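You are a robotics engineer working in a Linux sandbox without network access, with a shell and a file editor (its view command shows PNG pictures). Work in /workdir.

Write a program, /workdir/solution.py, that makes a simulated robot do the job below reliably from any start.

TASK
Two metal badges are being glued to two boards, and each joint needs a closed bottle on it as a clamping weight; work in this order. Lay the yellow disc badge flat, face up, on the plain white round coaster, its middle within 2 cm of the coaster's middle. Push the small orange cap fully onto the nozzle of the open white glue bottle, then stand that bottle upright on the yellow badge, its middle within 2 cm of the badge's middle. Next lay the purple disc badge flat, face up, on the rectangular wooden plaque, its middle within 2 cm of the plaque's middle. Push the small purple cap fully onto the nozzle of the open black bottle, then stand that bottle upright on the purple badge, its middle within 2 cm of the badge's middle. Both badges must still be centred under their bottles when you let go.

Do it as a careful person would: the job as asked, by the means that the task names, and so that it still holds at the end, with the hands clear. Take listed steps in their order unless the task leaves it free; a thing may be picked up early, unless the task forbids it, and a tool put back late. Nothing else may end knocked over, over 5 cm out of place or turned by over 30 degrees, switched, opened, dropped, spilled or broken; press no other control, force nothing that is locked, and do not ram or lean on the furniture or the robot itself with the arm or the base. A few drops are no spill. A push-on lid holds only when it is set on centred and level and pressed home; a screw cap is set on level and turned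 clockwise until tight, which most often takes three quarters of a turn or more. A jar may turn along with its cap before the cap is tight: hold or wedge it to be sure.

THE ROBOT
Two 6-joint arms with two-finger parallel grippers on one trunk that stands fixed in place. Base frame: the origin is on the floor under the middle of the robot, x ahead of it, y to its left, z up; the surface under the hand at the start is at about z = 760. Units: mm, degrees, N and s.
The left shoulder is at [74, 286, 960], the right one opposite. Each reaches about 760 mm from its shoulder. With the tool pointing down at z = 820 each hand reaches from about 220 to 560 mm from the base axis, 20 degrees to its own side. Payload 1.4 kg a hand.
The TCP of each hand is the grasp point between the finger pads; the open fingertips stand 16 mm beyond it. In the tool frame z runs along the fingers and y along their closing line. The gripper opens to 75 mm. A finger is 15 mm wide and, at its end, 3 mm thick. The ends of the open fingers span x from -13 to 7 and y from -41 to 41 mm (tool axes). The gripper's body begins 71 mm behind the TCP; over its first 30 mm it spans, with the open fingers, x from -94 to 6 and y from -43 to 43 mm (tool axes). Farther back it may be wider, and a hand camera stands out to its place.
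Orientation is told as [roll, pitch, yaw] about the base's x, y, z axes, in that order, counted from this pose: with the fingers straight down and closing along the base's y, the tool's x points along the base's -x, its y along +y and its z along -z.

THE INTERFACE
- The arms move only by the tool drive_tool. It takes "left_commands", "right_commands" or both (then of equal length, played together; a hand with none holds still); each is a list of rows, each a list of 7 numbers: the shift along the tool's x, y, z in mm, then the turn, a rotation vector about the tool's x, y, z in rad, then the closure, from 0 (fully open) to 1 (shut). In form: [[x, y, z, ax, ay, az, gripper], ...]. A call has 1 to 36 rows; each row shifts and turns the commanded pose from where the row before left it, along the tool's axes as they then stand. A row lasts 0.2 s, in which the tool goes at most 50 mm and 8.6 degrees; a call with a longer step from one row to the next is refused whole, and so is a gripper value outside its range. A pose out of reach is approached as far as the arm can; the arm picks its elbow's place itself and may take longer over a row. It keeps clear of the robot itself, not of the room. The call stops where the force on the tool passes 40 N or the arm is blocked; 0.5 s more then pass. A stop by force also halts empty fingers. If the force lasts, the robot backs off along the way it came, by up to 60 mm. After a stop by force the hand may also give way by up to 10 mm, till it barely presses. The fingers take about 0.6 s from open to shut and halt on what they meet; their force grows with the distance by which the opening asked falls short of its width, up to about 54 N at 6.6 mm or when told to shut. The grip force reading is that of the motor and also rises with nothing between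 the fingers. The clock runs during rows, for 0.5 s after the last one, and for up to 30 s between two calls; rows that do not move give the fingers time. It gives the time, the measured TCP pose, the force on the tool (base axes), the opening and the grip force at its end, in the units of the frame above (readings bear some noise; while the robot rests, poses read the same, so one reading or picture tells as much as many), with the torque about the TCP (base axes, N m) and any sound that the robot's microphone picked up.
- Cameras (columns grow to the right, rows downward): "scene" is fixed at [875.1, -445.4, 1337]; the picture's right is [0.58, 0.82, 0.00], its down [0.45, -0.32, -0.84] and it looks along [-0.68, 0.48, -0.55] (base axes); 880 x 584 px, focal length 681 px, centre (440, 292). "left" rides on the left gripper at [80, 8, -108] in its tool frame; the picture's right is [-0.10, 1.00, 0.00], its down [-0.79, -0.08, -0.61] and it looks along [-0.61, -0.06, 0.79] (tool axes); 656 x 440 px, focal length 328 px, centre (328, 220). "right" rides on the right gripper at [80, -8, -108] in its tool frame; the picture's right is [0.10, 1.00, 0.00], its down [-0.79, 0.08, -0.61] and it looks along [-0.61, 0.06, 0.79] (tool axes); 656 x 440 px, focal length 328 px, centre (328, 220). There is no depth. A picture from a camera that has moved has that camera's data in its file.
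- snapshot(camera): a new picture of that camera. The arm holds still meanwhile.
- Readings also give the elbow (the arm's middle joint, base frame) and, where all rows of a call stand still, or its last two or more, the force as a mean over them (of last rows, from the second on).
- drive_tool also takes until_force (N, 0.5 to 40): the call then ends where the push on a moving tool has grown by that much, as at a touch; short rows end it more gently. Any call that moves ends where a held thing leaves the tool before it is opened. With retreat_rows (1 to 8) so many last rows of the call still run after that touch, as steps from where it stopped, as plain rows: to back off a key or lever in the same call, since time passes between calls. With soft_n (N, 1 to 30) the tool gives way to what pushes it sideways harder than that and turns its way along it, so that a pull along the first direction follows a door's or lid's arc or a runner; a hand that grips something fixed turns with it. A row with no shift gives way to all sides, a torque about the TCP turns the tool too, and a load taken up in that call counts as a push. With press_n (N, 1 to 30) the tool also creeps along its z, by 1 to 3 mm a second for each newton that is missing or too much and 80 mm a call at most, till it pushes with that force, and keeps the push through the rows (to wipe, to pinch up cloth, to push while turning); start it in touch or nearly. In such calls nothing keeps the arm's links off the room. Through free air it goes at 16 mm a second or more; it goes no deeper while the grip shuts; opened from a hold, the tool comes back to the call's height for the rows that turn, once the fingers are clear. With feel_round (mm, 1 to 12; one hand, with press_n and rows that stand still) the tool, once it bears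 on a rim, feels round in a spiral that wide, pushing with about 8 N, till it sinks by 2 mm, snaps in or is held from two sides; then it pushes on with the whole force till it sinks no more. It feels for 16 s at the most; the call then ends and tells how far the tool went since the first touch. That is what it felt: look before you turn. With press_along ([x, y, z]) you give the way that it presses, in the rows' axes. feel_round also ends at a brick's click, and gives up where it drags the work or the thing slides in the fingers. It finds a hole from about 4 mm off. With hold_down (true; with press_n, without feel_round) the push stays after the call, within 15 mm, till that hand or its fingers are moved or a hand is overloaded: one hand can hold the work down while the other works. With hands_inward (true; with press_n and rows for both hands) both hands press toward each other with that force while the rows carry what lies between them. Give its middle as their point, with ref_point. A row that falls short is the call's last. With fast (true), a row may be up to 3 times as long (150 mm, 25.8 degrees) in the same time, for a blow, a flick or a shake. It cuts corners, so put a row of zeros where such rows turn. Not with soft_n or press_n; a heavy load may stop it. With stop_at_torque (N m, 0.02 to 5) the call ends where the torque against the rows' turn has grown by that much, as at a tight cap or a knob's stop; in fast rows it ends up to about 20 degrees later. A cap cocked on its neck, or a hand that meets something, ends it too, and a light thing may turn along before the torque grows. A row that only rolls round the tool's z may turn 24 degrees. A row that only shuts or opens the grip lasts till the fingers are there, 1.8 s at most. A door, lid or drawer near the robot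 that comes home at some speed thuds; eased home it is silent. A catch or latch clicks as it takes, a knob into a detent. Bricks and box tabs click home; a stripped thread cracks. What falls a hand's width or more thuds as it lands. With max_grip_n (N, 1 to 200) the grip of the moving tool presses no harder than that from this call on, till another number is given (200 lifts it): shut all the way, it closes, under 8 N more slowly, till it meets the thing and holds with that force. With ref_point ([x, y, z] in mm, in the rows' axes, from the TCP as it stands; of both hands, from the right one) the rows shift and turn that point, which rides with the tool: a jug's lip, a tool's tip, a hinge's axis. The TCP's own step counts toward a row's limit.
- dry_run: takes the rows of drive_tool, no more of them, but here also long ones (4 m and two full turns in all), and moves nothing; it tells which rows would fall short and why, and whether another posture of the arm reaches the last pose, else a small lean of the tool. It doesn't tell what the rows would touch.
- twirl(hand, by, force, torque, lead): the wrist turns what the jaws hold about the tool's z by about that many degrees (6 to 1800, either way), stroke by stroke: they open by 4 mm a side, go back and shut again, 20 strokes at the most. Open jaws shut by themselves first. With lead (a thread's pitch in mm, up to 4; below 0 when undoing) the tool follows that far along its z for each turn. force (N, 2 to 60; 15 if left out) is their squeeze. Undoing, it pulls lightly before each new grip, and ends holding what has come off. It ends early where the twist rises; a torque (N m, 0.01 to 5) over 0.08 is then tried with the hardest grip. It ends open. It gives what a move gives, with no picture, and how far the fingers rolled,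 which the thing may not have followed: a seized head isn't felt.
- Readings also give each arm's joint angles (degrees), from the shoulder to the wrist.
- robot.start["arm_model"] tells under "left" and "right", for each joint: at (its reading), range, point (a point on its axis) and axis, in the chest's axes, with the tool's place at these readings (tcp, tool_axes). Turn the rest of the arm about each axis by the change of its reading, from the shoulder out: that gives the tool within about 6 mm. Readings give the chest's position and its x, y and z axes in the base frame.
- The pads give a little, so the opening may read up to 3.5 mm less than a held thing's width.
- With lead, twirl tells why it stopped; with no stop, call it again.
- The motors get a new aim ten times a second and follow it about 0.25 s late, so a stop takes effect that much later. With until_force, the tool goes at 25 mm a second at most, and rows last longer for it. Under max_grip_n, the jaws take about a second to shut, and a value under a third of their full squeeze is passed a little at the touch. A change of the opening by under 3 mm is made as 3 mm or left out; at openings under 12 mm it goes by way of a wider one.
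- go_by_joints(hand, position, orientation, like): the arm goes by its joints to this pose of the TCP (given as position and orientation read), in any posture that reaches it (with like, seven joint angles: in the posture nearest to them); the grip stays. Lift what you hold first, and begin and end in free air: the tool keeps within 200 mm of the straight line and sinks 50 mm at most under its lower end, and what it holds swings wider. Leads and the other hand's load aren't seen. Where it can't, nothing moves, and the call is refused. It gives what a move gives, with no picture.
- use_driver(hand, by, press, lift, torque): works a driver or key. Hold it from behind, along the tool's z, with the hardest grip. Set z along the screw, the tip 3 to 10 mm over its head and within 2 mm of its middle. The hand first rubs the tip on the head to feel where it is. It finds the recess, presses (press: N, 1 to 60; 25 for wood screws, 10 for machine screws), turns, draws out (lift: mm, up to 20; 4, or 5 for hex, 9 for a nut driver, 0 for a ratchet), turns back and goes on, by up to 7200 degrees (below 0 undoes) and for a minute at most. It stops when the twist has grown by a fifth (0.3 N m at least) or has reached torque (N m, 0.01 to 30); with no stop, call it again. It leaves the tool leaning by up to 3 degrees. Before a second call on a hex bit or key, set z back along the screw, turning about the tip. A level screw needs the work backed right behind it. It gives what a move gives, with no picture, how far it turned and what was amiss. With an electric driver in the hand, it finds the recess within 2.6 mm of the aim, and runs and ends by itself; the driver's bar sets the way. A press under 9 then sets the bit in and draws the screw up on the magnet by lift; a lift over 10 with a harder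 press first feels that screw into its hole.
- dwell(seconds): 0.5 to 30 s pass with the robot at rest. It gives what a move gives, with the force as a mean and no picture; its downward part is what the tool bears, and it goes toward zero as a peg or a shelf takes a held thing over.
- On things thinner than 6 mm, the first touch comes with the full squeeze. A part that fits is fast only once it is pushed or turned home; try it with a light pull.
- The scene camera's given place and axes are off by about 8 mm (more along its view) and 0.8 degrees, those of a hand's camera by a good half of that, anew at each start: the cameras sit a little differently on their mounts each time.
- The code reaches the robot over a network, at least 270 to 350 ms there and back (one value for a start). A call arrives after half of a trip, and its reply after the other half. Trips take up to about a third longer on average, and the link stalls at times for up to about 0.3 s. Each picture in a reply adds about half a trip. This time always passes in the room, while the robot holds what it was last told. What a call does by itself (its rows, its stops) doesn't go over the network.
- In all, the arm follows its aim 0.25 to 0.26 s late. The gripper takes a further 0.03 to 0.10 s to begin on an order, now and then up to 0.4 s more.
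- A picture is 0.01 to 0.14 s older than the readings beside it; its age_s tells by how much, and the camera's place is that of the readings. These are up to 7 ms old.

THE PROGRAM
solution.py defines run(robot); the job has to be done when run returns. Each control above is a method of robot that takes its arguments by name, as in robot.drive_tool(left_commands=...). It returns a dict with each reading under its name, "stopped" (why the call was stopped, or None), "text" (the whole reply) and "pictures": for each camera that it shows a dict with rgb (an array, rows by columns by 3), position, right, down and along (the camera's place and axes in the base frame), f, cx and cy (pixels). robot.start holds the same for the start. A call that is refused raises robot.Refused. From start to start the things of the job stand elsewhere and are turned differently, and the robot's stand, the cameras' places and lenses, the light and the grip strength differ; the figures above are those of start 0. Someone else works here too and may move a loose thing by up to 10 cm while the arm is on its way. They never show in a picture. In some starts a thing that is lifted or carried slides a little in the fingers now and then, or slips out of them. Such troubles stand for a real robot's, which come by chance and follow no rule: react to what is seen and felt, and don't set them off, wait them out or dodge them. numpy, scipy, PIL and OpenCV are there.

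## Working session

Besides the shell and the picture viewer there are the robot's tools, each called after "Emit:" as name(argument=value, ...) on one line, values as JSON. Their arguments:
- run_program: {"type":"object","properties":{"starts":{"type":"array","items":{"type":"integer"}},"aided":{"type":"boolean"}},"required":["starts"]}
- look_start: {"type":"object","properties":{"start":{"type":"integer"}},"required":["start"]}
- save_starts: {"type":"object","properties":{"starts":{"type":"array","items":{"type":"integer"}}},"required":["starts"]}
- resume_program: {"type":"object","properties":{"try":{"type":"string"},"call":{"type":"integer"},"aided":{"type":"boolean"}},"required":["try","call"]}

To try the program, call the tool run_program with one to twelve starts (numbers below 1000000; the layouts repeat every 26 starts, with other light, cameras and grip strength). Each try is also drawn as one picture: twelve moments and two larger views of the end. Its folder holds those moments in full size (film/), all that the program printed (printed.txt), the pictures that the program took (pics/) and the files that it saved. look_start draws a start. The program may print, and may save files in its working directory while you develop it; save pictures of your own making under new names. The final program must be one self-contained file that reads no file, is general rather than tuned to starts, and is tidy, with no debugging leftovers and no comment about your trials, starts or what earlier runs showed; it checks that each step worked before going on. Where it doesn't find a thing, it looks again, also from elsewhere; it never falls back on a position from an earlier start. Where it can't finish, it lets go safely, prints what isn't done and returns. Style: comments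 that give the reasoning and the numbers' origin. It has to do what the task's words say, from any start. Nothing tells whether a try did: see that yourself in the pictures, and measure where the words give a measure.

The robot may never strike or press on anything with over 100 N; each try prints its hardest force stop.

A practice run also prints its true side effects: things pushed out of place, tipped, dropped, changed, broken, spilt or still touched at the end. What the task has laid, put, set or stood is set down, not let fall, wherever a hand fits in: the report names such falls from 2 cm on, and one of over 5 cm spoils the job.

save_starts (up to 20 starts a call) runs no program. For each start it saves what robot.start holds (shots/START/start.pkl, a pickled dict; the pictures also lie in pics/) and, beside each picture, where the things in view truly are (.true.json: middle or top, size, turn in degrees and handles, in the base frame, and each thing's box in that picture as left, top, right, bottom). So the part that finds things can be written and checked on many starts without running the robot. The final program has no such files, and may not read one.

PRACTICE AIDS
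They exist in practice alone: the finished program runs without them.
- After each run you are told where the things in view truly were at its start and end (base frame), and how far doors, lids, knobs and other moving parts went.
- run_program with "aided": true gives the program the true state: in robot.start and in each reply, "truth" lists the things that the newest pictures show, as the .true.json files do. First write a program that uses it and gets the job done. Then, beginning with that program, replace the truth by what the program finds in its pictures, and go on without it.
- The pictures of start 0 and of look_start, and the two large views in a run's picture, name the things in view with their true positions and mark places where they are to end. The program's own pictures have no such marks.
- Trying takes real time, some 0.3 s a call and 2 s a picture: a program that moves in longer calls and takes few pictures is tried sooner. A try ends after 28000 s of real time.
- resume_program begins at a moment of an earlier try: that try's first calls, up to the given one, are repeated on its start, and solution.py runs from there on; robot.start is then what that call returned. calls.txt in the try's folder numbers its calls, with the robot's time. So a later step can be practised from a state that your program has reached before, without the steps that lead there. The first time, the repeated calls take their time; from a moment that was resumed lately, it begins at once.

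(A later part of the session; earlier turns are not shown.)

Emit:
run_program(starts=[116,117,118,119,120,121,122,123,124,125,126,127])

```text
start 116: the program ran to its end; ended at 266 s after 150 calls; force stops 0; side effects: none; picture: runs/022_start116/film.png
truly, at the start (base frame, mm): badge blank middle [460.0, 70.0, 763.0], turned -90.0 degrees; blank coaster middle [550.0, 30.0, 762.0], turned -90.0 degrees; glue bottle middle [550.0, 150.0, 832.0], turned -90.0 degrees; badge blank middle [450.0, -220.0, 763.0], turned -90.0 degrees; wooden plaque middle [550.0, -170.0, 767.0], turned -90.0 degrees; resin bottle middle [550.0, -310.0, 832.0], turned -90.0 degrees; glue bottle cap middle [450.0, -110.0, 773.0], turned -90.0 degrees; resin bottle cap middle [450.0, -30.0, 773.0], turned -90.0 degrees; mailer box middle [550.0, 530.0, 790.0], turned -90.0 degrees; mailer lid middle [658.0, 530.0, 913.0], turned to 105.0 degrees (shut 0.0, open 115.0)
truly, at the end (base frame, mm): badge blank middle [552.0, 30.0, 767.0], turned -77.0 degrees; blank coaster middle [550.0, 30.0, 762.0], turned -90.0 degrees; glue bottle middle [551.0, 29.0, 842.0], turned -103.0 degrees; badge blank middle [549.0, -170.0, 777.0], turned -87.0 degrees; wooden plaque middle [550.0, -170.0, 767.0], turned -90.0 degrees; resin bottle middle [548.0, -169.0, 852.0], turned -74.0 degrees; resin bottle cap middle [548.0, -169.0, 916.0], turned -112.0 degrees; mailer box middle [550.0, 530.0, 790.0], turned -90.0 degrees; mailer lid middle [658.0, 530.0, 913.0], turned to 105.0 degrees (shut 0.0, open 115.0)
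truly, parts that move: mailer lid turns from 0 (shut) to 115 (open) degrees: 105 at the start, 105 to 105 on the way, 105 at the end; flamingo pencil pouch zip slider slides from 0 (shut) to 209 (open) mm: 0 at the start, 0 to 0 on the way, 0 at the end; flamingo pencil pouch flap turns from 0 (shut) to 40 (open) degrees: -0 at the start, -0 to -0 on the way, -0 at the end
Bringing the yellow badge to the coaster.
Bringing the orange cap to the white bottle.
Bringing the white bottle to the yellow badge.
Bringing the purple badge to the plaque.
Bringing the purple cap to the black bottle.
Bringing the black bottle to the purple badge.
Done: both badges are centred on their boards, each under its closed bottle.

start 117: the program ran to its end; ended at 249 s after 152 calls; force stops 0; side effects: none; picture: runs/022_start117/film.png
truly, at the start (base frame, mm): badge blank middle [410.0, 170.0, 763.0], turned -90.0 degrees; blank coaster middle [500.0, 130.0, 762.0], turned -90.0 degrees; glue bottle middle [500.0, 250.0, 832.0], turned -90.0 degrees; badge blank middle [400.0, -120.0, 763.0], turned -90.0 degrees; wooden plaque middle [500.0, -70.0, 767.0], turned -90.0 degrees; resin bottle middle [500.0, -210.0, 832.0], turned -90.0 degrees; resin bottle cap middle [400.0, 70.0, 773.0], turned -90.0 degrees; glue bottle cap middle [400.0, -10.0, 773.0], turned -90.0 degrees
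truly, at the end (base frame, mm): badge blank middle [501.0, 130.0, 767.0], turned -79.0 degrees; blank coaster middle [500.0, 130.0, 762.0], turned -90.0 degrees; glue bottle middle [504.0, 127.0, 842.0], turned -104.0 degrees; badge blank middle [499.0, -70.0, 777.0], turned -89.0 degrees; wooden plaque middle [500.0, -70.0, 767.0], turned -90.0 degrees; resin bottle middle [499.0, -68.0, 852.0], turned -74.0 degrees; glue bottle cap middle [504.0, 127.0, 905.0], turned -69.0 degrees; resin bottle cap middle [499.0, -68.0, 916.0], turned -97.0 degrees; order card middle [620.0, 360.0, 760.0], turned -86.0 degrees
truly, parts that move: flamingo pencil pouch zip slider slides from 0 (shut) to 209 (open) mm: 0 at the start, 0 to 0 on the way, 0 at the end; flamingo pencil pouch flap turns from 0 (shut) to 40 (open) degrees: -0 at the start, -0 to -0 on the way, -0 at the end; mailer lid turns from 0 (shut) to 115 (open) degrees: 105 at the start, 105 to 105 on the way, 105 at the end
Bringing the yellow badge to the coaster.
Bringing the orange cap to the white bottle.
Bringing the white bottle to the yellow badge.
Bringing the purple badge to the plaque.
Bringing the purple cap to the black bottle.
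Bringing the black bottle to the purple badge.
Done: both badges are centred on their boards, each under its closed bottle.

start 118: the program ran to its end; ended at 256 s after 156 calls; force stops 0; side effects: none; picture: runs/022_start118/film.png
truly, at the start (base frame, mm): badge blank middle [410.0, 220.0, 763.0], turned -90.0 degrees; blank coaster middle [500.0, 180.0, 762.0], turned -90.0 degrees; glue bottle middle [500.0, 300.0, 832.0], turned -90.0 degrees; badge blank middle [400.0, -70.0, 763.0], turned -90.0 degrees; wooden plaque middle [500.0, -20.0, 767.0], turned -90.0 degrees; resin bottle middle [500.0, -160.0, 832.0], turned -90.0 degrees; resin bottle cap middle [400.0, 120.0, 773.0], turned -90.0 degrees; glue bottle cap middle [400.0, 40.0, 773.0], turned -90.0 degrees; order card middle [620.0, 410.0, 760.0], turned -86.0 degrees
truly, at the end (base frame, mm): badge blank middle [502.0, 180.0, 767.0], turned -79.0 degrees; blank coaster middle [500.0, 180.0, 762.0], turned -90.0 degrees; glue bottle middle [503.0, 178.0, 842.0], turned -105.0 degrees; badge blank middle [501.0, -22.0, 777.0], turned -92.0 degrees; wooden plaque middle [500.0, -20.0, 767.0], turned -90.0 degrees; resin bottle middle [503.0, -21.0, 852.0], turned -76.0 degrees; glue bottle cap middle [503.0, 178.0, 905.0], turned -68.0 degrees; order card middle [620.0, 410.0, 760.0], turned -86.0 degrees; mailer box middle [500.0, 680.0, 790.0], turned -90.0 degrees; mailer lid middle [608.0, 680.0, 913.0], turned to 105.0 degrees (shut 0.0, open 115.0); resin bottle cap middle [503.0, -21.0, 916.0], turned -108.0 degrees
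truly, parts that move: flamingo pencil pouch zip slider slides from 0 (shut) to 209 (open) mm: 0 at the start, 0 to 0 on the way, 0 at the end; flamingo pencil pouch flap turns from 0 (shut) to 40 (open) degrees: -0 at the start, -0 to -0 on the way, -0 at the end; mailer lid turns from 0 (shut) to 115 (open) degrees: 105 at the start, 105 to 105 on the way, 105 at the end
Bringing the yellow badge to the coaster.
Bringing the orange cap to the white bottle.
Bringing the white bottle to the yellow badge.
Bringing the purple badge to the plaque.
Bringing the purple cap to the black bottle.
Bringing the black bottle to the purple badge.
Done: both badges are centred on their boards, each under its closed bottle.

start 119: the program ran to its end; ended at 231 s after 145 calls; force stops 0; side effects: none; picture: runs/022_start119/film.png
truly, at the start (base frame, mm): badge blank middle [410.0, 170.0, 763.0], turned -90.0 degrees; blank coaster middle [500.0, 130.0, 762.0], turned -90.0 degrees; glue bottle middle [500.0, 250.0, 832.0], turned -90.0 degrees; badge blank middle [400.0, -120.0, 763.0], turned -90.0 degrees; wooden plaque middle [500.0, -70.0, 767.0], turned -90.0 degrees; resin bottle middle [500.0, -210.0, 832.0], turned -90.0 degrees; resin bottle cap middle [400.0, 70.0, 773.0], turned -90.0 degrees; glue bottle cap middle [400.0, -10.0, 773.0], turned -90.0 degrees
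truly, at the end (base frame, mm): badge blank middle [501.0, 129.0, 767.0], turned -90.0 degrees; blank coaster middle [500.0, 130.0, 762.0], turned -90.0 degrees; glue bottle middle [502.0, 128.0, 842.0], turned -105.0 degrees; badge blank middle [500.0, -70.0, 777.0], turned -90.0 degrees; wooden plaque middle [500.0, -70.0, 767.0], turned -90.0 degrees; resin bottle middle [500.0, -70.0, 852.0], turned -74.0 degrees; glue bottle cap middle [502.0, 128.0, 905.0], turned -69.0 degrees; resin bottle cap middle [500.0, -70.0, 916.0], turned -97.0 degrees; order card middle [620.0, 360.0, 760.0], turned -86.0 degrees
truly, parts that move: flamingo pencil pouch zip slider slides from 0 (shut) to 209 (open) mm: 0 at the start, 0 to 0 on the way, 0 at the end; flamingo pencil pouch flap turns from 0 (shut) to 40 (open) degrees: -0 at the start, -0 to -0 on the way, -0 at the end; mailer lid turns from 0 (shut) to 115 (open) degrees: 105 at the start, 105 to 105 on the way, 105 at the end
Bringing the yellow badge to the coaster.
Bringing the orange cap to the white bottle.
Bringing the white bottle to the yellow badge.
Bringing the purple badge to the plaque.
Bringing the purple cap to the black bottle.
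Bringing the black bottle to the purple badge.
Done: both badges are centred on their boards, each under its closed bottle.

start 120: the program ran to its end; ended at 250 s after 157 calls; force stops 0; side effects: none; picture: runs/022_start120/film.png
truly, at the start (base frame, mm): badge blank middle [410.0, 220.0, 763.0], turned -90.0 degrees; blank coaster middle [500.0, 180.0, 762.0], turned -90.0 degrees; glue bottle middle [500.0, 300.0, 832.0], turned -90.0 degrees; badge blank middle [400.0, -70.0, 763.0], turned -90.0 degrees; wooden plaque middle [500.0, -20.0, 767.0], turned -90.0 degrees; resin bottle middle [500.0, -160.0, 832.0], turned -90.0 degrees; resin bottle cap middle [400.0, 120.0, 773.0], turned -90.0 degrees; glue bottle cap middle [400.0, 40.0, 773.0], turned -90.0 degrees; order card middle [620.0, 410.0, 760.0], turned -86.0 degrees
truly, at the end (base frame, mm): badge blank middle [500.0, 180.0, 767.0], turned -80.0 degrees; blank coaster middle [500.0, 180.0, 762.0], turned -90.0 degrees; glue bottle middle [502.0, 178.0, 842.0], turned -106.0 degrees; wooden plaque middle [500.0, -20.0, 767.0], turned -90.0 degrees; resin bottle middle [504.0, -19.0, 852.0], turned -82.0 degrees; glue bottle cap middle [502.0, 178.0, 905.0], turned -68.0 degrees; order card middle [620.0, 410.0, 760.0], turned -86.0 degrees; mailer box middle [500.0, 680.0, 790.0], turned -90.0 degrees
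truly, parts that move: flamingo pencil pouch flap turns from 0 (shut) to 40 (open) degrees: -0 at the start, -0 to -0 on the way, -0 at the end; mailer lid turns from 0 (shut) to 115 (open) degrees: 105 at the start, 105 to 105 on the way, 105 at the end; flamingo pencil pouch zip slider slides from 0 (shut) to 209 (open) mm: 0 at the start, 0 to 0 on the way, 0 at the end; mesh zip pouch flap turns from 0 (shut) to 40 (open) degrees: -0 at the start, -0 to -0 on the way, -0 at the end
Bringing the yellow badge to the coaster.
Bringing the orange cap to the white bottle.
Bringing the white bottle to the yellow badge.
Bringing the purple badge to the plaque.
Bringing the purple cap to the black bottle.
Bringing the black bottle to the purple badge.
Setback: the black bottle has slipped out of the fingers.
Bringing the black bottle to the purple badge.
Done: both badges are centred on their boards, each under its closed bottle.

start 121: the program ran to its end; ended at 246 s after 152 calls; force stops 0; side effects: none; picture: runs/022_start121/film.png
truly, at the start (base frame, mm): badge blank middle [410.0, 120.0, 763.0], turned -90.0 degrees; blank coaster middle [500.0, 80.0, 762.0], turned -90.0 degrees; glue bottle middle [500.0, 200.0, 832.0], turned -90.0 degrees; badge blank middle [400.0, -170.0, 763.0], turned -90.0 degrees; wooden plaque middle [500.0, -120.0, 767.0], turned -90.0 degrees; resin bottle middle [500.0, -260.0, 832.0], turned -90.0 degrees; glue bottle cap middle [400.0, -60.0, 773.0], turned -90.0 degrees; resin bottle cap middle [400.0, 20.0, 773.0], turned -90.0 degrees; order card middle [620.0, 310.0, 760.0], turned -86.0 degrees
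truly, at the end (base frame, mm): badge blank middle [500.0, 81.0, 767.0], turned -89.0 degrees; blank coaster middle [500.0, 80.0, 762.0], turned -90.0 degrees; glue bottle middle [502.0, 80.0, 842.0], turned -104.0 degrees; badge blank middle [500.0, -119.0, 777.0], turned -89.0 degrees; wooden plaque middle [500.0, -120.0, 767.0], turned -90.0 degrees; resin bottle middle [500.0, -118.0, 852.0], turned -73.0 degrees; resin bottle cap middle [500.0, -118.0, 916.0], turned -110.0 degrees; mailer box middle [500.0, 580.0, 790.0], turned -90.0 degrees; mailer lid middle [608.0, 580.0, 913.0], turned to 105.0 degrees (shut 0.0, open 115.0); glue bottle cap middle [502.0, 80.0, 905.0], turned -71.0 degrees; order card middle [620.0, 310.0, 760.0], turned -86.0 degrees
truly, parts that move: flamingo pencil pouch zip slider slides from 0 (shut) to 209 (open) mm: 0 at the start, 0 to 0 on the way, 0 at the end; flamingo pencil pouch flap turns from 0 (shut) to 40 (open) degrees: -0 at the start, -0 to -0 on the way, -0 at the end; mailer lid turns from 0 (shut) to 115 (open) degrees: 105 at the start, 105 to 105 on the way, 105 at the end
Bringing the yellow badge to the coaster.
Bringing the orange cap to the white bottle.
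Bringing the white bottle to the yellow badge.
Bringing the purple badge to the plaque.
Bringing the purple cap to the black bottle.
Bringing the black bottle to the purple badge.
Done: both badges are centred on their boards, each under its closed bottle.

start 122: the program ran to its end; ended at 264 s after 168 calls; force stops 0; side effects: none; picture: runs/022_start122/film.png
truly, at the start (base frame, mm): badge blank middle [360.0, 170.0, 763.0], turned -90.0 degrees; blank coaster middle [450.0, 130.0, 762.0], turned -90.0 degrees; glue bottle middle [450.0, 250.0, 832.0], turned -90.0 degrees; badge blank middle [350.0, -120.0, 763.0], turned -90.0 degrees; wooden plaque middle [450.0, -70.0, 767.0], turned -90.0 degrees; resin bottle middle [450.0, -210.0, 832.0], turned -90.0 degrees; resin bottle cap middle [350.0, 70.0, 773.0], turned -90.0 degrees; glue bottle cap middle [350.0, -10.0, 773.0], turned -90.0 degrees; order card middle [570.0, 360.0, 760.0], turned -86.0 degrees
truly, at the end (base frame, mm): badge blank middle [450.0, 130.0, 767.0], turned -91.0 degrees; blank coaster middle [450.0, 130.0, 762.0], turned -90.0 degrees; glue bottle middle [452.0, 129.0, 842.0], turned -106.0 degrees; badge blank middle [451.0, -71.0, 777.0], turned -92.0 degrees; wooden plaque middle [450.0, -70.0, 767.0], turned -90.0 degrees; resin bottle middle [452.0, -69.0, 852.0], turned -68.0 degrees; glue bottle cap middle [452.0, 128.0, 905.0], turned -67.0 degrees; mailer lid middle [558.0, 630.0, 913.0], turned to 105.0 degrees (shut 0.0, open 115.0); mailer box middle [450.0, 630.0, 790.0], turned -90.0 degrees; resin bottle cap middle [452.0, -69.0, 916.0], turned -95.0 degrees; order card middle [570.0, 360.0, 760.0], turned -86.0 degrees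; eraser middle [620.0, 500.0, 766.0], turned -70.0 degrees
truly, parts that move: flamingo pencil pouch zip slider slides from 0 (shut) to 209 (open) mm: 0 at the start, 0 to 0 on the way, 0 at the end; flamingo pencil pouch flap turns from 0 (shut) to 40 (open) degrees: -0 at the start, -0 to -0 on the way, -0 at the end; mailer lid turns from 0 (shut) to 115 (open) degrees: 105 at the start, 105 to 105 on the way, 105 at the end
Bringing the yellow badge to the coaster.
Bringing the orange cap to the white bottle.
Bringing the white bottle to the yellow badge.
Bringing the purple badge to the plaque.
Bringing the purple cap to the black bottle.
Bringing the black bottle to the purple badge.
Setback: the black bottle has slid in the fingers.
Bringing the black bottle to the purple badge.
Done: both badges are centred on their boards, each under its closed bottle.

start 123: the program ran to its end; ended at 239 s after 147 calls; force stops 0; side effects: none; picture: runs/022_start123/film.png
truly, at the start (base frame, mm): badge blank middle [410.0, 170.0, 763.0], turned -90.0 degrees; blank coaster middle [500.0, 130.0, 762.0], turned -90.0 degrees; glue bottle middle [500.0, 250.0, 832.0], turned -90.0 degrees; badge blank middle [400.0, -120.0, 763.0], turned -90.0 degrees; wooden plaque middle [500.0, -70.0, 767.0], turned -90.0 degrees; resin bottle middle [500.0, -210.0, 832.0], turned -90.0 degrees; glue bottle cap middle [400.0, -10.0, 773.0], turned -90.0 degrees; resin bottle cap middle [400.0, 70.0, 773.0], turned -90.0 degrees; mailer box middle [500.0, 630.0, 790.0], turned -90.0 degrees; mailer lid middle [608.0, 630.0, 913.0], turned to 105.0 degrees (shut 0.0, open 115.0)
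truly, at the end (base frame, mm): badge blank middle [503.0, 128.0, 767.0], turned -91.0 degrees; blank coaster middle [500.0, 130.0, 762.0], turned -90.0 degrees; glue bottle middle [506.0, 127.0, 842.0], turned -103.0 degrees; badge blank middle [500.0, -70.0, 777.0], turned -91.0 degrees; wooden plaque middle [500.0, -70.0, 767.0], turned -90.0 degrees; resin bottle middle [499.0, -71.0, 852.0], turned -79.0 degrees; glue bottle cap middle [506.0, 127.0, 905.0], turned -68.0 degrees; resin bottle cap middle [499.0, -71.0, 916.0], turned -104.0 degrees; order card middle [620.0, 360.0, 760.0], turned -86.0 degrees
truly, parts that move: mailer lid turns from 0 (shut) to 115 (open) degrees: 105 at the start, 105 to 105 on the way, 105 at the end; flamingo pencil pouch zip slider slides from 0 (shut) to 209 (open) mm: 0 at the start, 0 to 0 on the way, 0 at the end; flamingo pencil pouch flap turns from 0 (shut) to 40 (open) degrees: -0 at the start, -0 to -0 on the way, -0 at the end
Bringing the yellow badge to the coaster.
Bringing the orange cap to the white bottle.
Bringing the white bottle to the yellow badge.
Bringing the purple badge to the plaque.
Bringing the purple cap to the black bottle.
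Bringing the black bottle to the purple badge.
Done: both badges are centred on their boards, each under its closed bottle.

start 124: the program ran to its end; ended at 317 s after 218 calls; force stops 0; side effects: none; picture: runs/022_start124/film.png
truly, at the start (base frame, mm): badge blank middle [360.0, 170.0, 763.0], turned -90.0 degrees; blank coaster middle [450.0, 130.0, 762.0], turned -90.0 degrees; glue bottle middle [450.0, 250.0, 832.0], turned -90.0 degrees; badge blank middle [350.0, -120.0, 763.0], turned -90.0 degrees; wooden plaque middle [450.0, -70.0, 767.0], turned -90.0 degrees; resin bottle middle [450.0, -210.0, 832.0], turned -90.0 degrees; resin bottle cap middle [350.0, 70.0, 773.0], turned -90.0 degrees; glue bottle cap middle [350.0, -10.0, 773.0], turned -90.0 degrees; order card middle [570.0, 360.0, 760.0], turned -86.0 degrees
truly, at the end (base frame, mm): badge blank middle [452.0, 130.0, 767.0], turned -87.0 degrees; blank coaster middle [450.0, 130.0, 762.0], turned -90.0 degrees; glue bottle middle [450.0, 250.0, 832.0], turned -90.0 degrees; badge blank middle [350.0, -120.0, 763.0], turned -90.0 degrees; wooden plaque middle [450.0, -70.0, 767.0], turned -90.0 degrees; resin bottle middle [450.0, -210.0, 832.0], turned -90.0 degrees; mailer lid middle [558.0, 630.0, 913.0], turned to 105.0 degrees (shut 0.0, open 115.0); mailer box middle [450.0, 630.0, 790.0], turned -90.0 degrees; order card middle [570.0, 360.0, 760.0], turned -86.0 degrees; resin bottle cap middle [350.0, 70.0, 773.0], turned -90.0 degrees; eraser middle [620.0, 500.0, 766.0], turned -70.0 degrees
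truly, parts that move: flamingo pencil pouch zip slider slides from 0 (shut) to 209 (open) mm: 0 at the start, 0 to 0 on the way, 0 at the end; flamingo pencil pouch flap turns from 0 (shut) to 40 (open) degrees: -0 at the start, -0 to -0 on the way, -0 at the end; mailer lid turns from 0 (shut) to 115 (open) degrees: 105 at the start, 105 to 105 on the way, 105 at the end
Bringing the yellow badge to the coaster.
Setback: the yellow badge has been moved.
Bringing the yellow badge to the coaster.
Setback: the coaster is not where it was.
Bringing the yellow badge to the coaster.
Bringing the orange cap to the white bottle.
Moving the black bottle aside.
Setback: the black bottle is where no hand can take it.
Giving up: the black bottle is nowhere to be seen.
Not done: the orange cap is not on the white bottle.
Not done: the white bottle is not on the yellow badge.
Not done: the purple badge is not on the plaque.
Not done: the purple cap is not on the black bottle.
Not done: the black bottle is not on the purple badge.

start 125: the program ran to its end; ended at 242 s after 147 calls; force stops 0; side effects: none; picture: runs/022_start125/film.png
truly, at the start (base frame, mm): badge blank middle [410.0, 220.0, 763.0], turned -90.0 degrees; blank coaster middle [500.0, 180.0, 762.0], turned -90.0 degrees; glue bottle middle [500.0, 300.0, 832.0], turned -90.0 degrees; badge blank middle [400.0, -70.0, 763.0], turned -90.0 degrees; wooden plaque middle [500.0, -20.0, 767.0], turned -90.0 degrees; resin bottle middle [500.0, -160.0, 832.0], turned -90.0 degrees; resin bottle cap middle [400.0, 120.0, 773.0], turned -90.0 degrees; glue bottle cap middle [400.0, 40.0, 773.0], turned -90.0 degrees; order card middle [620.0, 410.0, 760.0], turned -86.0 degrees
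truly, at the end (base frame, mm): badge blank middle [498.0, 180.0, 767.0], turned -80.0 degrees; blank coaster middle [500.0, 180.0, 762.0], turned -90.0 degrees; glue bottle middle [500.0, 179.0, 842.0], turned -106.0 degrees; wooden plaque middle [500.0, -20.0, 767.0], turned -90.0 degrees; resin bottle middle [499.0, -21.0, 852.0], turned -75.0 degrees; glue bottle cap middle [500.0, 179.0, 905.0], turned -67.0 degrees; order card middle [620.0, 410.0, 760.0], turned -86.0 degrees; resin bottle cap middle [499.0, -21.0, 916.0], turned -97.0 degrees
truly, parts that move: flamingo pencil pouch zip slider slides from 0 (shut) to 209 (open) mm: 0 at the start, 0 to 0 on the way, 0 at the end; flamingo pencil pouch flap turns from 0 (shut) to 40 (open) degrees: -0 at the start, -0 to -0 on the way, -0 at the end; mailer lid turns from 0 (shut) to 115 (open) degrees: 105 at the start, 105 to 105 on the way, 105 at the end
Bringing the yellow badge to the coaster.
Bringing the orange cap to the white bottle.
Bringing the white bottle to the yellow badge.
Bringing the purple badge to the plaque.
Bringing the purple cap to the black bottle.
Bringing the black bottle to the purple badge.
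Done: both badges are centred on their boards, each under its closed bottle.

start 126: the program ran to its end; ended at 269 s after 156 calls; force stops 0; side effects: none; picture: runs/022_start126/film.png
truly, at the start (base frame, mm): badge blank middle [360.0, 270.0, 763.0], turned -90.0 degrees; blank coaster middle [450.0, 230.0, 762.0], turned -90.0 degrees; glue bottle middle [450.0, 350.0, 832.0], turned -90.0 degrees; badge blank middle [350.0, -20.0, 763.0], turned -90.0 degrees; wooden plaque middle [450.0, 30.0, 767.0], turned -90.0 degrees; resin bottle middle [450.0, -110.0, 832.0], turned -90.0 degrees; resin bottle cap middle [350.0, 170.0, 773.0], turned -90.0 degrees; glue bottle cap middle [350.0, 90.0, 773.0], turned -90.0 degrees; order card middle [570.0, 460.0, 760.0], turned -86.0 degrees; flamingo pencil pouch flap middle [640.0, -78.0, 773.0], turned to -0.0 degrees (shut 0.0, open 40.0)
truly, at the end (base frame, mm): badge blank middle [450.0, 229.0, 767.0], turned -70.0 degrees; blank coaster middle [450.0, 230.0, 762.0], turned -90.0 degrees; glue bottle middle [451.0, 229.0, 842.0], turned -108.0 degrees; badge blank middle [449.0, 29.0, 777.0], turned -83.0 degrees; wooden plaque middle [450.0, 30.0, 767.0], turned -90.0 degrees; resin bottle middle [451.0, 29.0, 852.0], turned -79.0 degrees; glue bottle cap middle [451.0, 229.0, 905.0], turned -64.0 degrees; order card middle [570.0, 460.0, 760.0], turned -86.0 degrees; resin bottle cap middle [451.0, 29.0, 916.0], turned -111.0 degrees; mailer lid middle [558.0, 730.0, 913.0], turned to 105.0 degrees (shut 0.0, open 115.0); mailer box middle [450.0, 730.0, 790.0], turned -90.0 degrees
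truly, parts that move: flamingo pencil pouch flap turns from 0 (shut) to 40 (open) degrees: -0 at the start, -0 to -0 on the way, -0 at the end; flamingo pencil pouch zip slider slides from 0 (shut) to 209 (open) mm: 0 at the start, 0 to 0 on the way, 0 at the end; mailer lid turns from 0 (shut) to 115 (open) degrees: 105 at the start, 105 to 105 on the way, 105 at the end
Bringing the yellow badge to the coaster.
Bringing the orange cap to the white bottle.
Bringing the white bottle to the yellow badge.
Bringing the purple badge to the plaque.
Bringing the purple cap to the black bottle.
Bringing the black bottle to the purple badge.
Done: both badges are centred on their boards, each under its closed bottle.

start 127: the program ran to its end; ended at 236 s after 147 calls; force stops 0; side effects: none; picture: runs/022_start127/film.png
truly, at the start (base frame, mm): badge blank middle [360.0, 220.0, 763.0], turned -90.0 degrees; blank coaster middle [450.0, 180.0, 762.0], turned -90.0 degrees; glue bottle middle [450.0, 300.0, 832.0], turned -90.0 degrees; badge blank middle [350.0, -70.0, 763.0], turned -90.0 degrees; wooden plaque middle [450.0, -20.0, 767.0], turned -90.0 degrees; resin bottle middle [450.0, -160.0, 832.0], turned -90.0 degrees; resin bottle cap middle [350.0, 120.0, 773.0], turned -90.0 degrees; glue bottle cap middle [350.0, 40.0, 773.0], turned -90.0 degrees
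truly, at the end (base frame, mm): badge blank middle [452.0, 178.0, 767.0], turned -79.0 degrees; blank coaster middle [450.0, 177.0, 762.0], turned -90.0 degrees; glue bottle middle [454.0, 176.0, 842.0], turned -107.0 degrees; wooden plaque middle [450.0, -20.0, 767.0], turned -90.0 degrees; resin bottle middle [450.0, -20.0, 852.0], turned -74.0 degrees; glue bottle cap middle [454.0, 176.0, 905.0], turned -65.0 degrees; order card middle [570.0, 410.0, 760.0], turned -86.0 degrees; mailer box middle [450.0, 680.0, 790.0], turned -90.0 degrees; mailer lid middle [558.0, 680.0, 913.0], turned to 105.0 degrees (shut 0.0, open 115.0); resin bottle cap middle [450.0, -20.0, 916.0], turned -85.0 degrees
truly, parts that move: flamingo pencil pouch zip slider slides from 0 (shut) to 209 (open) mm: 0 at the start, 0 to 0 on the way, 0 at the end; flamingo pencil pouch flap turns from 0 (shut) to 40 (open) degrees: -0 at the start, -0 to -0 on the way, -0 at the end; mailer lid turns from 0 (shut) to 115 (open) degrees: 105 at the start, 105 to 105 on the way, 105 at the end
Bringing the yellow badge to the coaster.
Bringing the orange cap to the white bottle.
Bringing the white bottle to the yellow badge.
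Bringing the purple badge to the plaque.
Bringing the purple cap to the black bottle.
Bringing the black bottle to the purple badge.
Done: both badges are centred on their boards, each under its closed bottle.
```

```bash
cd /workdir; python3 replay.py 22:124 2>&1 | cut -c1-330 | head -90; sed -n 70,100p replay.py
```

```text
  0 LOOK scene  err [ 0.   0.6 -2.7 -0.1  0.1 -0. ] wbe[ 434.2 -191.8] bbe[ 434.2 -191.8] ocp[331.4   7.3] pcp[330.2  87.6] ybe[338.9 188.1] pbe[ 332.5 -103.1]  UNKNOWN ['coaster', 'plaque']
  0 LOOK left  err [-5.9  9.  -0.6  1.   2.9  1. ] ocp[343.7  -5.4] pcp[343.3  74.3] ybe[352.9 174.3] pbe[ 344.2 -115.2] cr[443.  134.7] pe[443.7 -65.1] 
  0 LOOK right  err [-3.5  3.1  1.2  0.1  0.8 -1.5] ocp[345.3  -6.9] pcp[344.9  73. ] ybe[354.2 172.9] pbe[ 345.8 -117. ] cr[444.2 133.2] pe[445.1 -66.4] 
Bringing the yellow badge to the coaster.
  1 r t5 n10 take/park/go_to_outlook/travel/move tcp [ 285.2 -406.8 1018.6] miss [-1.3 -1.  -1.4] [-0.1  0.3 -0.1] F [-2.5  2.2 -2.4] w 75.0
  2 l t6 n1 take/open tcp [ 289.8  168.  1014.8] went [ 0.1  0.1 -0. ] F [ 0.4 -0.1 -0.1] w 69.9
  3 l t8 n7 take/travel/move tcp [344.4 177.5 820. ] miss [ 0.5  0.2 -1.6] [0.1 0.3 0.1] F [-0.4 -0.3  1.5] w 69.9
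  4 LOOK left take/see/glance err [-6.   7.5 -3.9  1.   3.4  0.8] ocp[345.1  -7.7] pcp[344.5  72.1] ybe[334.8 119.9] pbe[ 345.8 -116.2] cr[444.1 132.6] 
Setback: the yellow badge has been moved.
  5 l t10 n1 recover/open tcp [343.3 176.5 820.6] went [-0.6  0.3 -0.5] F [ 0.5 -0.8  1.4] w 75.0
  6 l t12 n4 recover/move tcp [342.8 176.4 859.7] miss [-0.4 -0.1 -0.8] [ 0.1  0.1 -0.2] F [-1.   0.1 -2.6] w 75.0
  7 LOOK left recover err [-6.3  7.9 -4.2  1.2  3.4  1. ] ocp[345.   -7.1] pcp[344.4  72.3] ybe[334.6 120.1] pbe[ 345.7 -116.1] cr[444.1 133. ] pe[444.8 -66.5] 
  8 LOOK scene recover err [ 6.5 -8.6 -2.6 -0.3  0.  -0.4] ocp[344.9  -7. ] pcp[344.3  72.6] ybe[334.5 120.5] pbe[ 345.4 -116.3] cr[444.  133.3] pe[444.8 -66.2] 
Bringing the yellow badge to the coaster.
  9 l t15 n1 take/open tcp [342.2 177.3 859.3] went [-0.1  0.4 -0.2] F [-0.7  0.2 -2.4] w 69.9
 10 l t18 n8 take/travel/move tcp [327.5 131.1 821.5] miss [-0.9  1.2 -0.1] [0.  0.  0.2] F [-0.2  1.2  1.6] w 69.9
 11 LOOK left take/see/glance err [-5.3 12.5 -4.2  2.   3.2  1.2] ocp[343.4  -6.4] pcp[342.7  73.1] ybe[333.  120.8] cr[442.3 133.5] pe[443.3 -65.9] 
 12 l t20 n4 take/move tcp [331.2 124.4 778.8] miss [-1.2  2.6 -1.8] [ 0.2  0.2 -0.1] F [-3.7  2.1  1.8] w 69.9
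 13 LOOK left take/glance err [-5.3 13.6 -4.3  2.   3.1  1.2] ocp[343.1  -6.1] pcp[342.2  73.4] ybe[332.6 120.9] cr[442.  133.8] 
 14 l t22 n2 take/lower/move tcp [330.4 124.4 776.5] miss [-1.5  2.5  1.9] [0.5 0.4 0. ] F [-3.6  3.4  2.8] w 69.9
 15 l t23 n1 take/lower/move tcp [330.4 124.3 776.2] miss [-1.5  2.3  3.6] [0.6 0.5 0.1] F [-3.5  3.5  4.5] w 69.9
 16 l t25 n2 take/relax tcp [331.1 125.3 776.7] went [0.7 1.1 0.5] F [-0.1 -0.5  0. ] w 69.9
 17 l t28 n3 take/shut tcp [330.8 124.9 776.7] went [-0.3 -0.4 -0. ] F [0.1 0.1 0.1] w 37.1
 18 l t30 n5 take/move tcp [330.5 125.2 797.4] miss [-0.3  0.2 -1.3] [0.1 0.2 0.1] F [-1.3 -0.2 -2.5] w 37.1
 19 LOOK left take err [-5.8 12.2 -4.8  1.9  3.2  0.9] cr[442.5 133.6]  NOFIT
 20 LOOK scene  err [ 4.7 -8.5 -3.1 -0.3  0.  -0.4] ocp[343.2  -6.2] pcp[342.6  73.5] pbe[ 343.5 -115.9] pe[443.  -65.7]  UNKNOWN ['coaster']
Setback: the coaster is not where it was.
 21 LOOK left recover err [-5.8 12.3 -4.7  1.9  3.2  0.9] cr[442.6 133.5]  NOFIT
 22 LOOK scene recover err [ 4.5 -8.5 -2.9 -0.3  0.  -0.4] ocp[343.2  -6.3] pcp[342.6  73.5] pbe[ 343.4 -115.9]  UNKNOWN ['coaster']
 23 l t39 n19 put_aside/<genexpr>/set_down/travel/move tcp [411.   79.4 803.4] miss [ 1.4 -1.9  1. ] [-0.2  0.2  0. ] F [-0.5  0.7  1.7] w 37.1
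 24 LOOK left put_aside/<genexpr>/set_down err [-6.6 11.7 -4.9  1.8  3.   1.2] ocp[342.6  -5.8] pcp[341.6  72.8] cr[440.9 133.6] pe[442.1 -64.5]  NOFIT
 25 l t41 n2 put_aside/<genexpr>/set_down/lower/move tcp [409.5  81.8 796.3] miss [0.2 0.4 0.5] [-0.1  0.2  0.1] F [-0.5 -0.9  0.7] w 37.1
 26 l t42 n2 put_aside/<genexpr>/set_down/lower/move tcp [408.7  80.7 790.3] miss [-0.6 -0.6  0.5] [-0.  -0.1 -0.1] F [ 4.  -0.9  0.5] w 37.1
 27 l t44 n2 put_aside/<genexpr>/set_down/lower/move tcp [409.3  82.1 785.9] miss [0.  0.8 1. ] [-0.   0.1  0.1] F [-2.3  2.5  2.7] w 37.1
 28 l t45 n2 put_aside/<genexpr>/set_down/lower/move tcp [409.7  80.7 780.6] miss [ 0.4 -0.6  0.8] [-0.  0. -0.] F [-0.3 -0.5  1.5] w 37.1
 29 l t46 n1 put_aside/<genexpr>/set_down/lower/move tcp [409.9  81.  779.5] miss [ 0.7 -0.3  3.7] [-0.1 -0.1  0. ] F [0.1 0.3 3.4] w 37.1
 30 l t48 n3 put_aside/<genexpr>/set_down/relax tcp [409.8  81.7 780.2] went [-0.1  0.7  0.7] F [-2.1  1.1  0. ] w 37.1
 31 l t49 n1 put_aside/<genexpr>/set_down/open tcp [409.7  81.5 780.2] went [-0.1 -0.2 -0. ] F [-2.9  1.5 -0. ] w 45.0
 32 l t51 n5 put_aside/<genexpr>/set_down/move tcp [402.   80.7 825.8] miss [ 2.2 -2.2  0.6] [-0.3 -0.4 -0.3] F [ 2.5 -1.1 -1.7] w 45.0
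 33 LOOK left put_aside/<genexpr>/set_down err [-6.5 13.4 -5.6  1.8  3.3  1.3] ocp[342.5  -5.8] pcp[341.5  73.2] ybe[413.   80.6](0.72) cr[440.8 134.5] pe[442.2 -64.3] 
Bringing the yellow badge to the coaster.
 34 l t54 n1 take/open tcp [402.1  82.5 825.9] went [-0.3  0.1  0.4] F [ 3.1 -1.5 -1.3] w 69.9
 35 l t57 n12 take/travel/move tcp [407.1  70.5 821. ] miss [-0.8 -0.  -0.6] [0.1 0.3 0.1] F [-3.7  3.2 -0.6] w 69.9
 36 LOOK left take/see/glance err [-5.1 13.2 -4.4  1.8  2.6  1. ] pcp[341.   72.9] ybe[411.8  81.6] cr[440.  134.2] 
 37 l t60 n4 take/move tcp [411.4  80.3 781.4] miss [ 0.2 -0.2  0.7] [-0.  -0.3  0.1] F [ 0.  -0.5  2.4] w 69.9
 38 LOOK left take/glance err [-7.  12.2 -3.3  1.5  2.7  1.1] pcp[340.6  73. ] cr[439.6 134.8] 
 39 l t62 n2 take/lower/move tcp [410.7  80.3 776.5] miss [-0.1 -0.5  1.9] [ 0.  -0.1 -0.1] F [-2.   0.7  2.7] w 69.9
 40 l t63 n1 take/lower/move tcp [410.9  80.4 776.4] miss [ 0.1 -0.4  3.8] [-0.1 -0.   0. ] F [ 0.7 -0.5  5. ] w 69.9
 41 l t64 n3 take/relax tcp [410.7  80.6 777.1] went [-0.2  0.2  0.6] F [-2.6  1.7 -0.1] w 69.9
 42 l t68 n3 take/shut tcp [410.9  80.7 777.2] went [0.2 0.1 0.1] F [-2.6  1.7  0.4] w 37.1
 43 l t70 n5 take/move tcp [411.9  80.2 798.4] miss [ 1.  -0.5 -0.7] [ 0.1 -0.1 -0. ] F [ 5.3 -3.9 -2.2] w 37.1
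 44 LOOK left take err [-6.9 12.5 -4.6  1.4  2.7  1.1] pcp[340.6  72.9]  NOFIT
 45 LOOK scene  err [ 7.1 -6.4 -2.8 -0.3 -0.  -0.1] ocp[341.5  -5.9] pbe[ 342.4 -115.5] 
 46 l t77 n20 <genexpr>/set_down/travel/move tcp [440.5 136.2 804.5] miss [-0.   1.4 -0.3] [ 0.  -0.2  0.3] F [-3.6  0.5  0.7] w 37.1
 47 LOOK left <genexpr>/set_down/see/glance err [-10.8  10.5  -1.9   0.9   3.2   1.1] cr[439.6 135. ]  NOFIT
 48 l t79 n3 <genexpr>/set_down/move tcp [437.6 135.5 784.7] miss [-2.6  0.5 -2.1] [0.3 0.4 0. ] F [-3.2  0.1  1.1] w 37.1
 49 LOOK left <genexpr>/set_down err [-10.6  10.9  -1.6   0.9   3.3   1.2] cr[439.2 135.1]  NOFIT
 50 l t82 n2 <genexpr>/set_down/lower/move tcp [440.5 134.1 780.5] miss [ 0.8 -1.   2.7] [ 0.1  0.1 -0.2] F [-1.4  0.1  2. ] w 37.1
 51 l t83 n2 <genexpr>/set_down/relax tcp [440.7 133.9 781.4] went [ 0.1 -0.2  0.9] F [-1.7  1.9  0.3] w 37.1
 52 l t84 n1 <genexpr>/set_down/open tcp [440.7 134.3 781.3] went [ 0.1  0.4 -0.1] F [-1.2  0.6  0.1] w 45.0
 53 l t86 n5 <genexpr>/set_down/move tcp [429.2 134.7 823.9] miss [-1.5  0.5 -2.4] [ 0.2  0.6 -0.2] F [ 2.7  0.1 -2.7] w 45.0
 54 LOOK left <genexpr>/set_down err [-10.4  12.   -2.7   0.9   3.5   1.2] ybe[440.6 134.7] cr[439.1 134.6] 
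Bringing the orange cap to the white bottle.
Moving the black bottle aside.
Setback: the black bottle is where no hand can take it.
 55 l t90 n1 recover/open tcp [429.7 135.5 824.4] went [ 0.5 -0.2  1.3] F [ 3.3 -1.2 -2. ] w 75.0
 56 l t92 n5 recover/move tcp [429.4 136.5 862.8] miss [-0.4  1.1 -1.6] [ 0.  -0.   0.1] F [-0.1  0.8 -2.3] w 75.0
 57 LOOK left recover err [-10.9  11.6  -2.6   0.9   3.5   1.3] ybe[440.5 135.4] cr[438.9 135.4] pe[441.1 -64.2]  UNKNOWN ['black bottle']
 58 LOOK scene recover err [ 7.3 -6.6 -3.  -0.3 -0.  -0. ] wbe[ 443.  -203.7] ocp[340.9  -5.8] pcp[339.9  73.3] ybe[440.6 135.1] pbe[ 341.9 -115.4] cr[439.1 135.1]  UNKNOWN ['black bottle']
 59 l t97 n11 seek/look_round/park/go_to_outlook/travel/move tcp [ 286.3  405.5 1018.9] miss [-0.3 -0.1 -1.1] [-0.2 -0.1 -0. ] F [ 1.9  0.2 -1.7] w 75.0
 60 LOOK scene seek/look_round err [ 7.4 -6.8 -2.8 -0.3 -0.  -0. ] wbe[ 443.  -203.7] ocp[340.8  -5.8] pcp[339.9  73.6] ybe[440.6 135. ] pbe[ 341.9 -115.5] cr[439.1 135.2]  UNKNOWN ['black bottle']
 61 LOOK left seek/look_round err [-13.9  -3.4  -2.6  -2.4   3.    0.9] ybe[440.5 135.8] cr[439.  135.9]  UNKNOWN ['black bottle']
 62 LOOK right seek/look_round err [-0.6  8.1  0.4  1.1 -0.2 -0.7] wbe[ 442.9 -203.4]  UNKNOWN ['black bottle']
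 63 l t101 n5 seek/look_round/go_to_outlook/travel/move tcp [ 220.8  491.6 1019.4] miss [ 0.1  0.2 -0.6] [-0.1 -0.1 -0. ] F [ 0.6 -1.  -0.3] w 75.0
 64 LOOK left seek/look_round err [-11.4  -8.4  -3.2  -3.3   1.9   1. ]   UNKNOWN ['black bottle']
 65 LOOK scene seek/look_round err [ 7.3 -6.9 -3.  -0.3 -0.  -0. ] wbe[ 442.9 -203.5] ocp[340.7  -5.4] pcp[339.7  74.2] ybe[440.5 135.5] pbe[ 341.8 -115.1] cr[439.  135.7] pe[441.  -63.9]  UNKNOWN ['black bottle']
 66 l t105 n11 seek/look_round/go_to_outlook/travel/move tcp [ 306.9  256.1 1019.1] miss [ 0.6 -0.4 -0.9] [ 0.1 -0.2 -0. ] F [-2.9  0.7 -2. ] w 75.0
 67 LOOK left seek/look_round err [-13.9   6.5  -3.3   0.1   3.6   1.4] wbe[ 443.  -203.5] ocp[340.9  -5.4] pcp[340.   74.4] ybe[440.9 135.8] pbe[ 342.1 -115.1] cr[439.4 135.8] pe[441.4 -64.3]  UNKNOWN ['black bottle']
 68 LOOK scene seek/look_round err [ 7.3 -7.5 -3.1 -0.2 -0.  -0.1] wbe[ 443.1 -203.5] ocp[341.   -5.4] pcp[340.   74.4] ybe[440.9 135.7] pbe[ 342.1 -115.1] cr[439.4 135.8] pe[441.3 -64.1]  UNKNOWN ['black bottle']
 69 l t109 n7 seek/look_round/go_to_outlook/travel/move tcp [328.9 111.1 980.8] miss [-1.5  0.5  0.8] [ 0.1 -0.2  0.2] F [-4.5  3.1 -2.8] w 75.0
 70 LOOK left seek/look_round err [-8.3 13.1 -0.8  1.8  2.9  1.5] ocp[340.8  -5.3] pcp[339.8  74.5] ybe[440.8 135.7] pbe[ 342.  -115.1] cr[439.3 135.7] pe[441.2 -64.3]  UNKNOWN ['black bottle']
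 71 LOOK scene seek/look_round err [ 7.4 -7.9 -3.3 -0.2  0.  -0.1] wbe[ 443.1 -203.7] ocp[340.9  -5.3] pcp[339.8  74.5] ybe[440.8 135.7] pbe[ 342.  -115.2] cr[439.3 135.8] pe[441.2 -64.1]  UNKNOWN ['black bottle']
 72 l t113 n8 seek/look_round/go_to_outlook/travel/move tcp [419.8 300.7 979.7] miss [-0.2  0.8 -0.3] [ 0.  -0.  -0.2] F [-5.3 -0.1 -2.6] w 75.0
 73 LOOK left seek/look_round err [-14.7   4.8  -0.9  -0.7   3.6   1.2] ybe[440.4 136. ] cr[438.8 136. ]  UNKNOWN ['black bottle']
 74 LOOK scene seek/look_round err [ 7.3 -7.9 -3.4 -0.2  0.  -0.1] wbe[ 442.7 -203.5] ocp[340.5  -5.1] pcp[339.4  74.7] ybe[440.4 135.9] pbe[ 341.5 -115. ] cr[438.8 136. ] pe[440.8 -63.8]  UNKNOWN ['black bottle']
 75 l t117 n8 seek/look_round/go_to_outlook/travel/move tcp [329.3 489.4 979.5] miss [-1.   0.3 -0.5] [-0.1  0.   0.1] F [-6.8 -4.8 -3.6] w 75.0
 76 LOOK left seek/look_round err [-14.8  -4.3  -0.1  -2.5   2.7   1.3]   UNKNOWN ['black bottle']
 77 LOOK scene seek/look_round err [ 7.3 -7.9 -3.4 -0.2  0.  -0.1] wbe[ 442.7 -203.5] ocp[340.5  -5.2] pcp[339.4  74.7] ybe[440.4 135.9] pbe[ 341.5 -115. ] cr[438.8 136. ] pe[440.8 -63.8]  UNKNOWN ['black bottle']
 78 l t121 n8 seek/look_round/go_to_outlook/travel/move tcp [311.  299.3 958.2] miss [ 1.  -0.5 -1.8] [ 0.1  0.2 -0. ] F [2.9 0.9 0.7] w 75.0
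 79 LOOK left seek/look_round err [-12.6   3.9   2.8  -0.5   3.    1.6] ocp[340.4  -5.2] pcp[339.4  74.6] cr[438.8 135.9] pe[440.9 -64.1]  UNKNOWN ['black bottle']
            if f: txt+=f" fit {(f.change*[1,1,1,57,57,57])[[0,4,2]]} sup {f.support:.2f} seen {f.seen:.2f} slid {getattr(f,'slid',0)} total {getattr(h,'slide',0):.1f}"
            else: txt+=' NOFIT'
        P(f"{F.i:3d} LOOK {camera} {caller()} err",w.error(camera)*[1,1,1,57,57,57],*(['MOVED',moved] if moved else []),' '.join(f"{''.join(x[0] for x in t.name.split())+t.name[-1]}{E.get(t.name,w.place(t))}{'' if t not in rec else '' if rec[t].support>.85 else '(%.2f)'%rec[t].support}" for t in self.things.values() if t in seen),txt,*(['UNKNOWN',u] if (u:=[t.name for t in self.things.values() if not t.known]) else []))
        if hook: hook(ns,self,F,camera,seen,rec)
        if F.i in show:
            im=overlay(self,v,F.fill(F.i)['pictures'][camera]['rgb'],rec,1.5 if len(show)>2 else 2); cv2.putText(im,str(F.i),(5,25),0,0.9,(0,255,255),2); ims.append(im)
        return seen
    Rig.look=look
    try: ns['run'](F)
    except End as e: print(e)
    except Exception: traceback.print_exc()
    if ims:
        from show import grid; grid(ims,2 if len(ims)>1 else 1,'pics/v.png')
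if __name__=='__main__':
    a=sys.argv[1].split(':'); d=glob.glob('runs/%03d_start%s'%(int(a[0]),a[1] if len(a)>1 else '*'))[0]
    replay(d,'--src' in sys.argv,[int(a) for a in sys.argv[2:] if a.isdigit()],'-q' in sys.argv)
```

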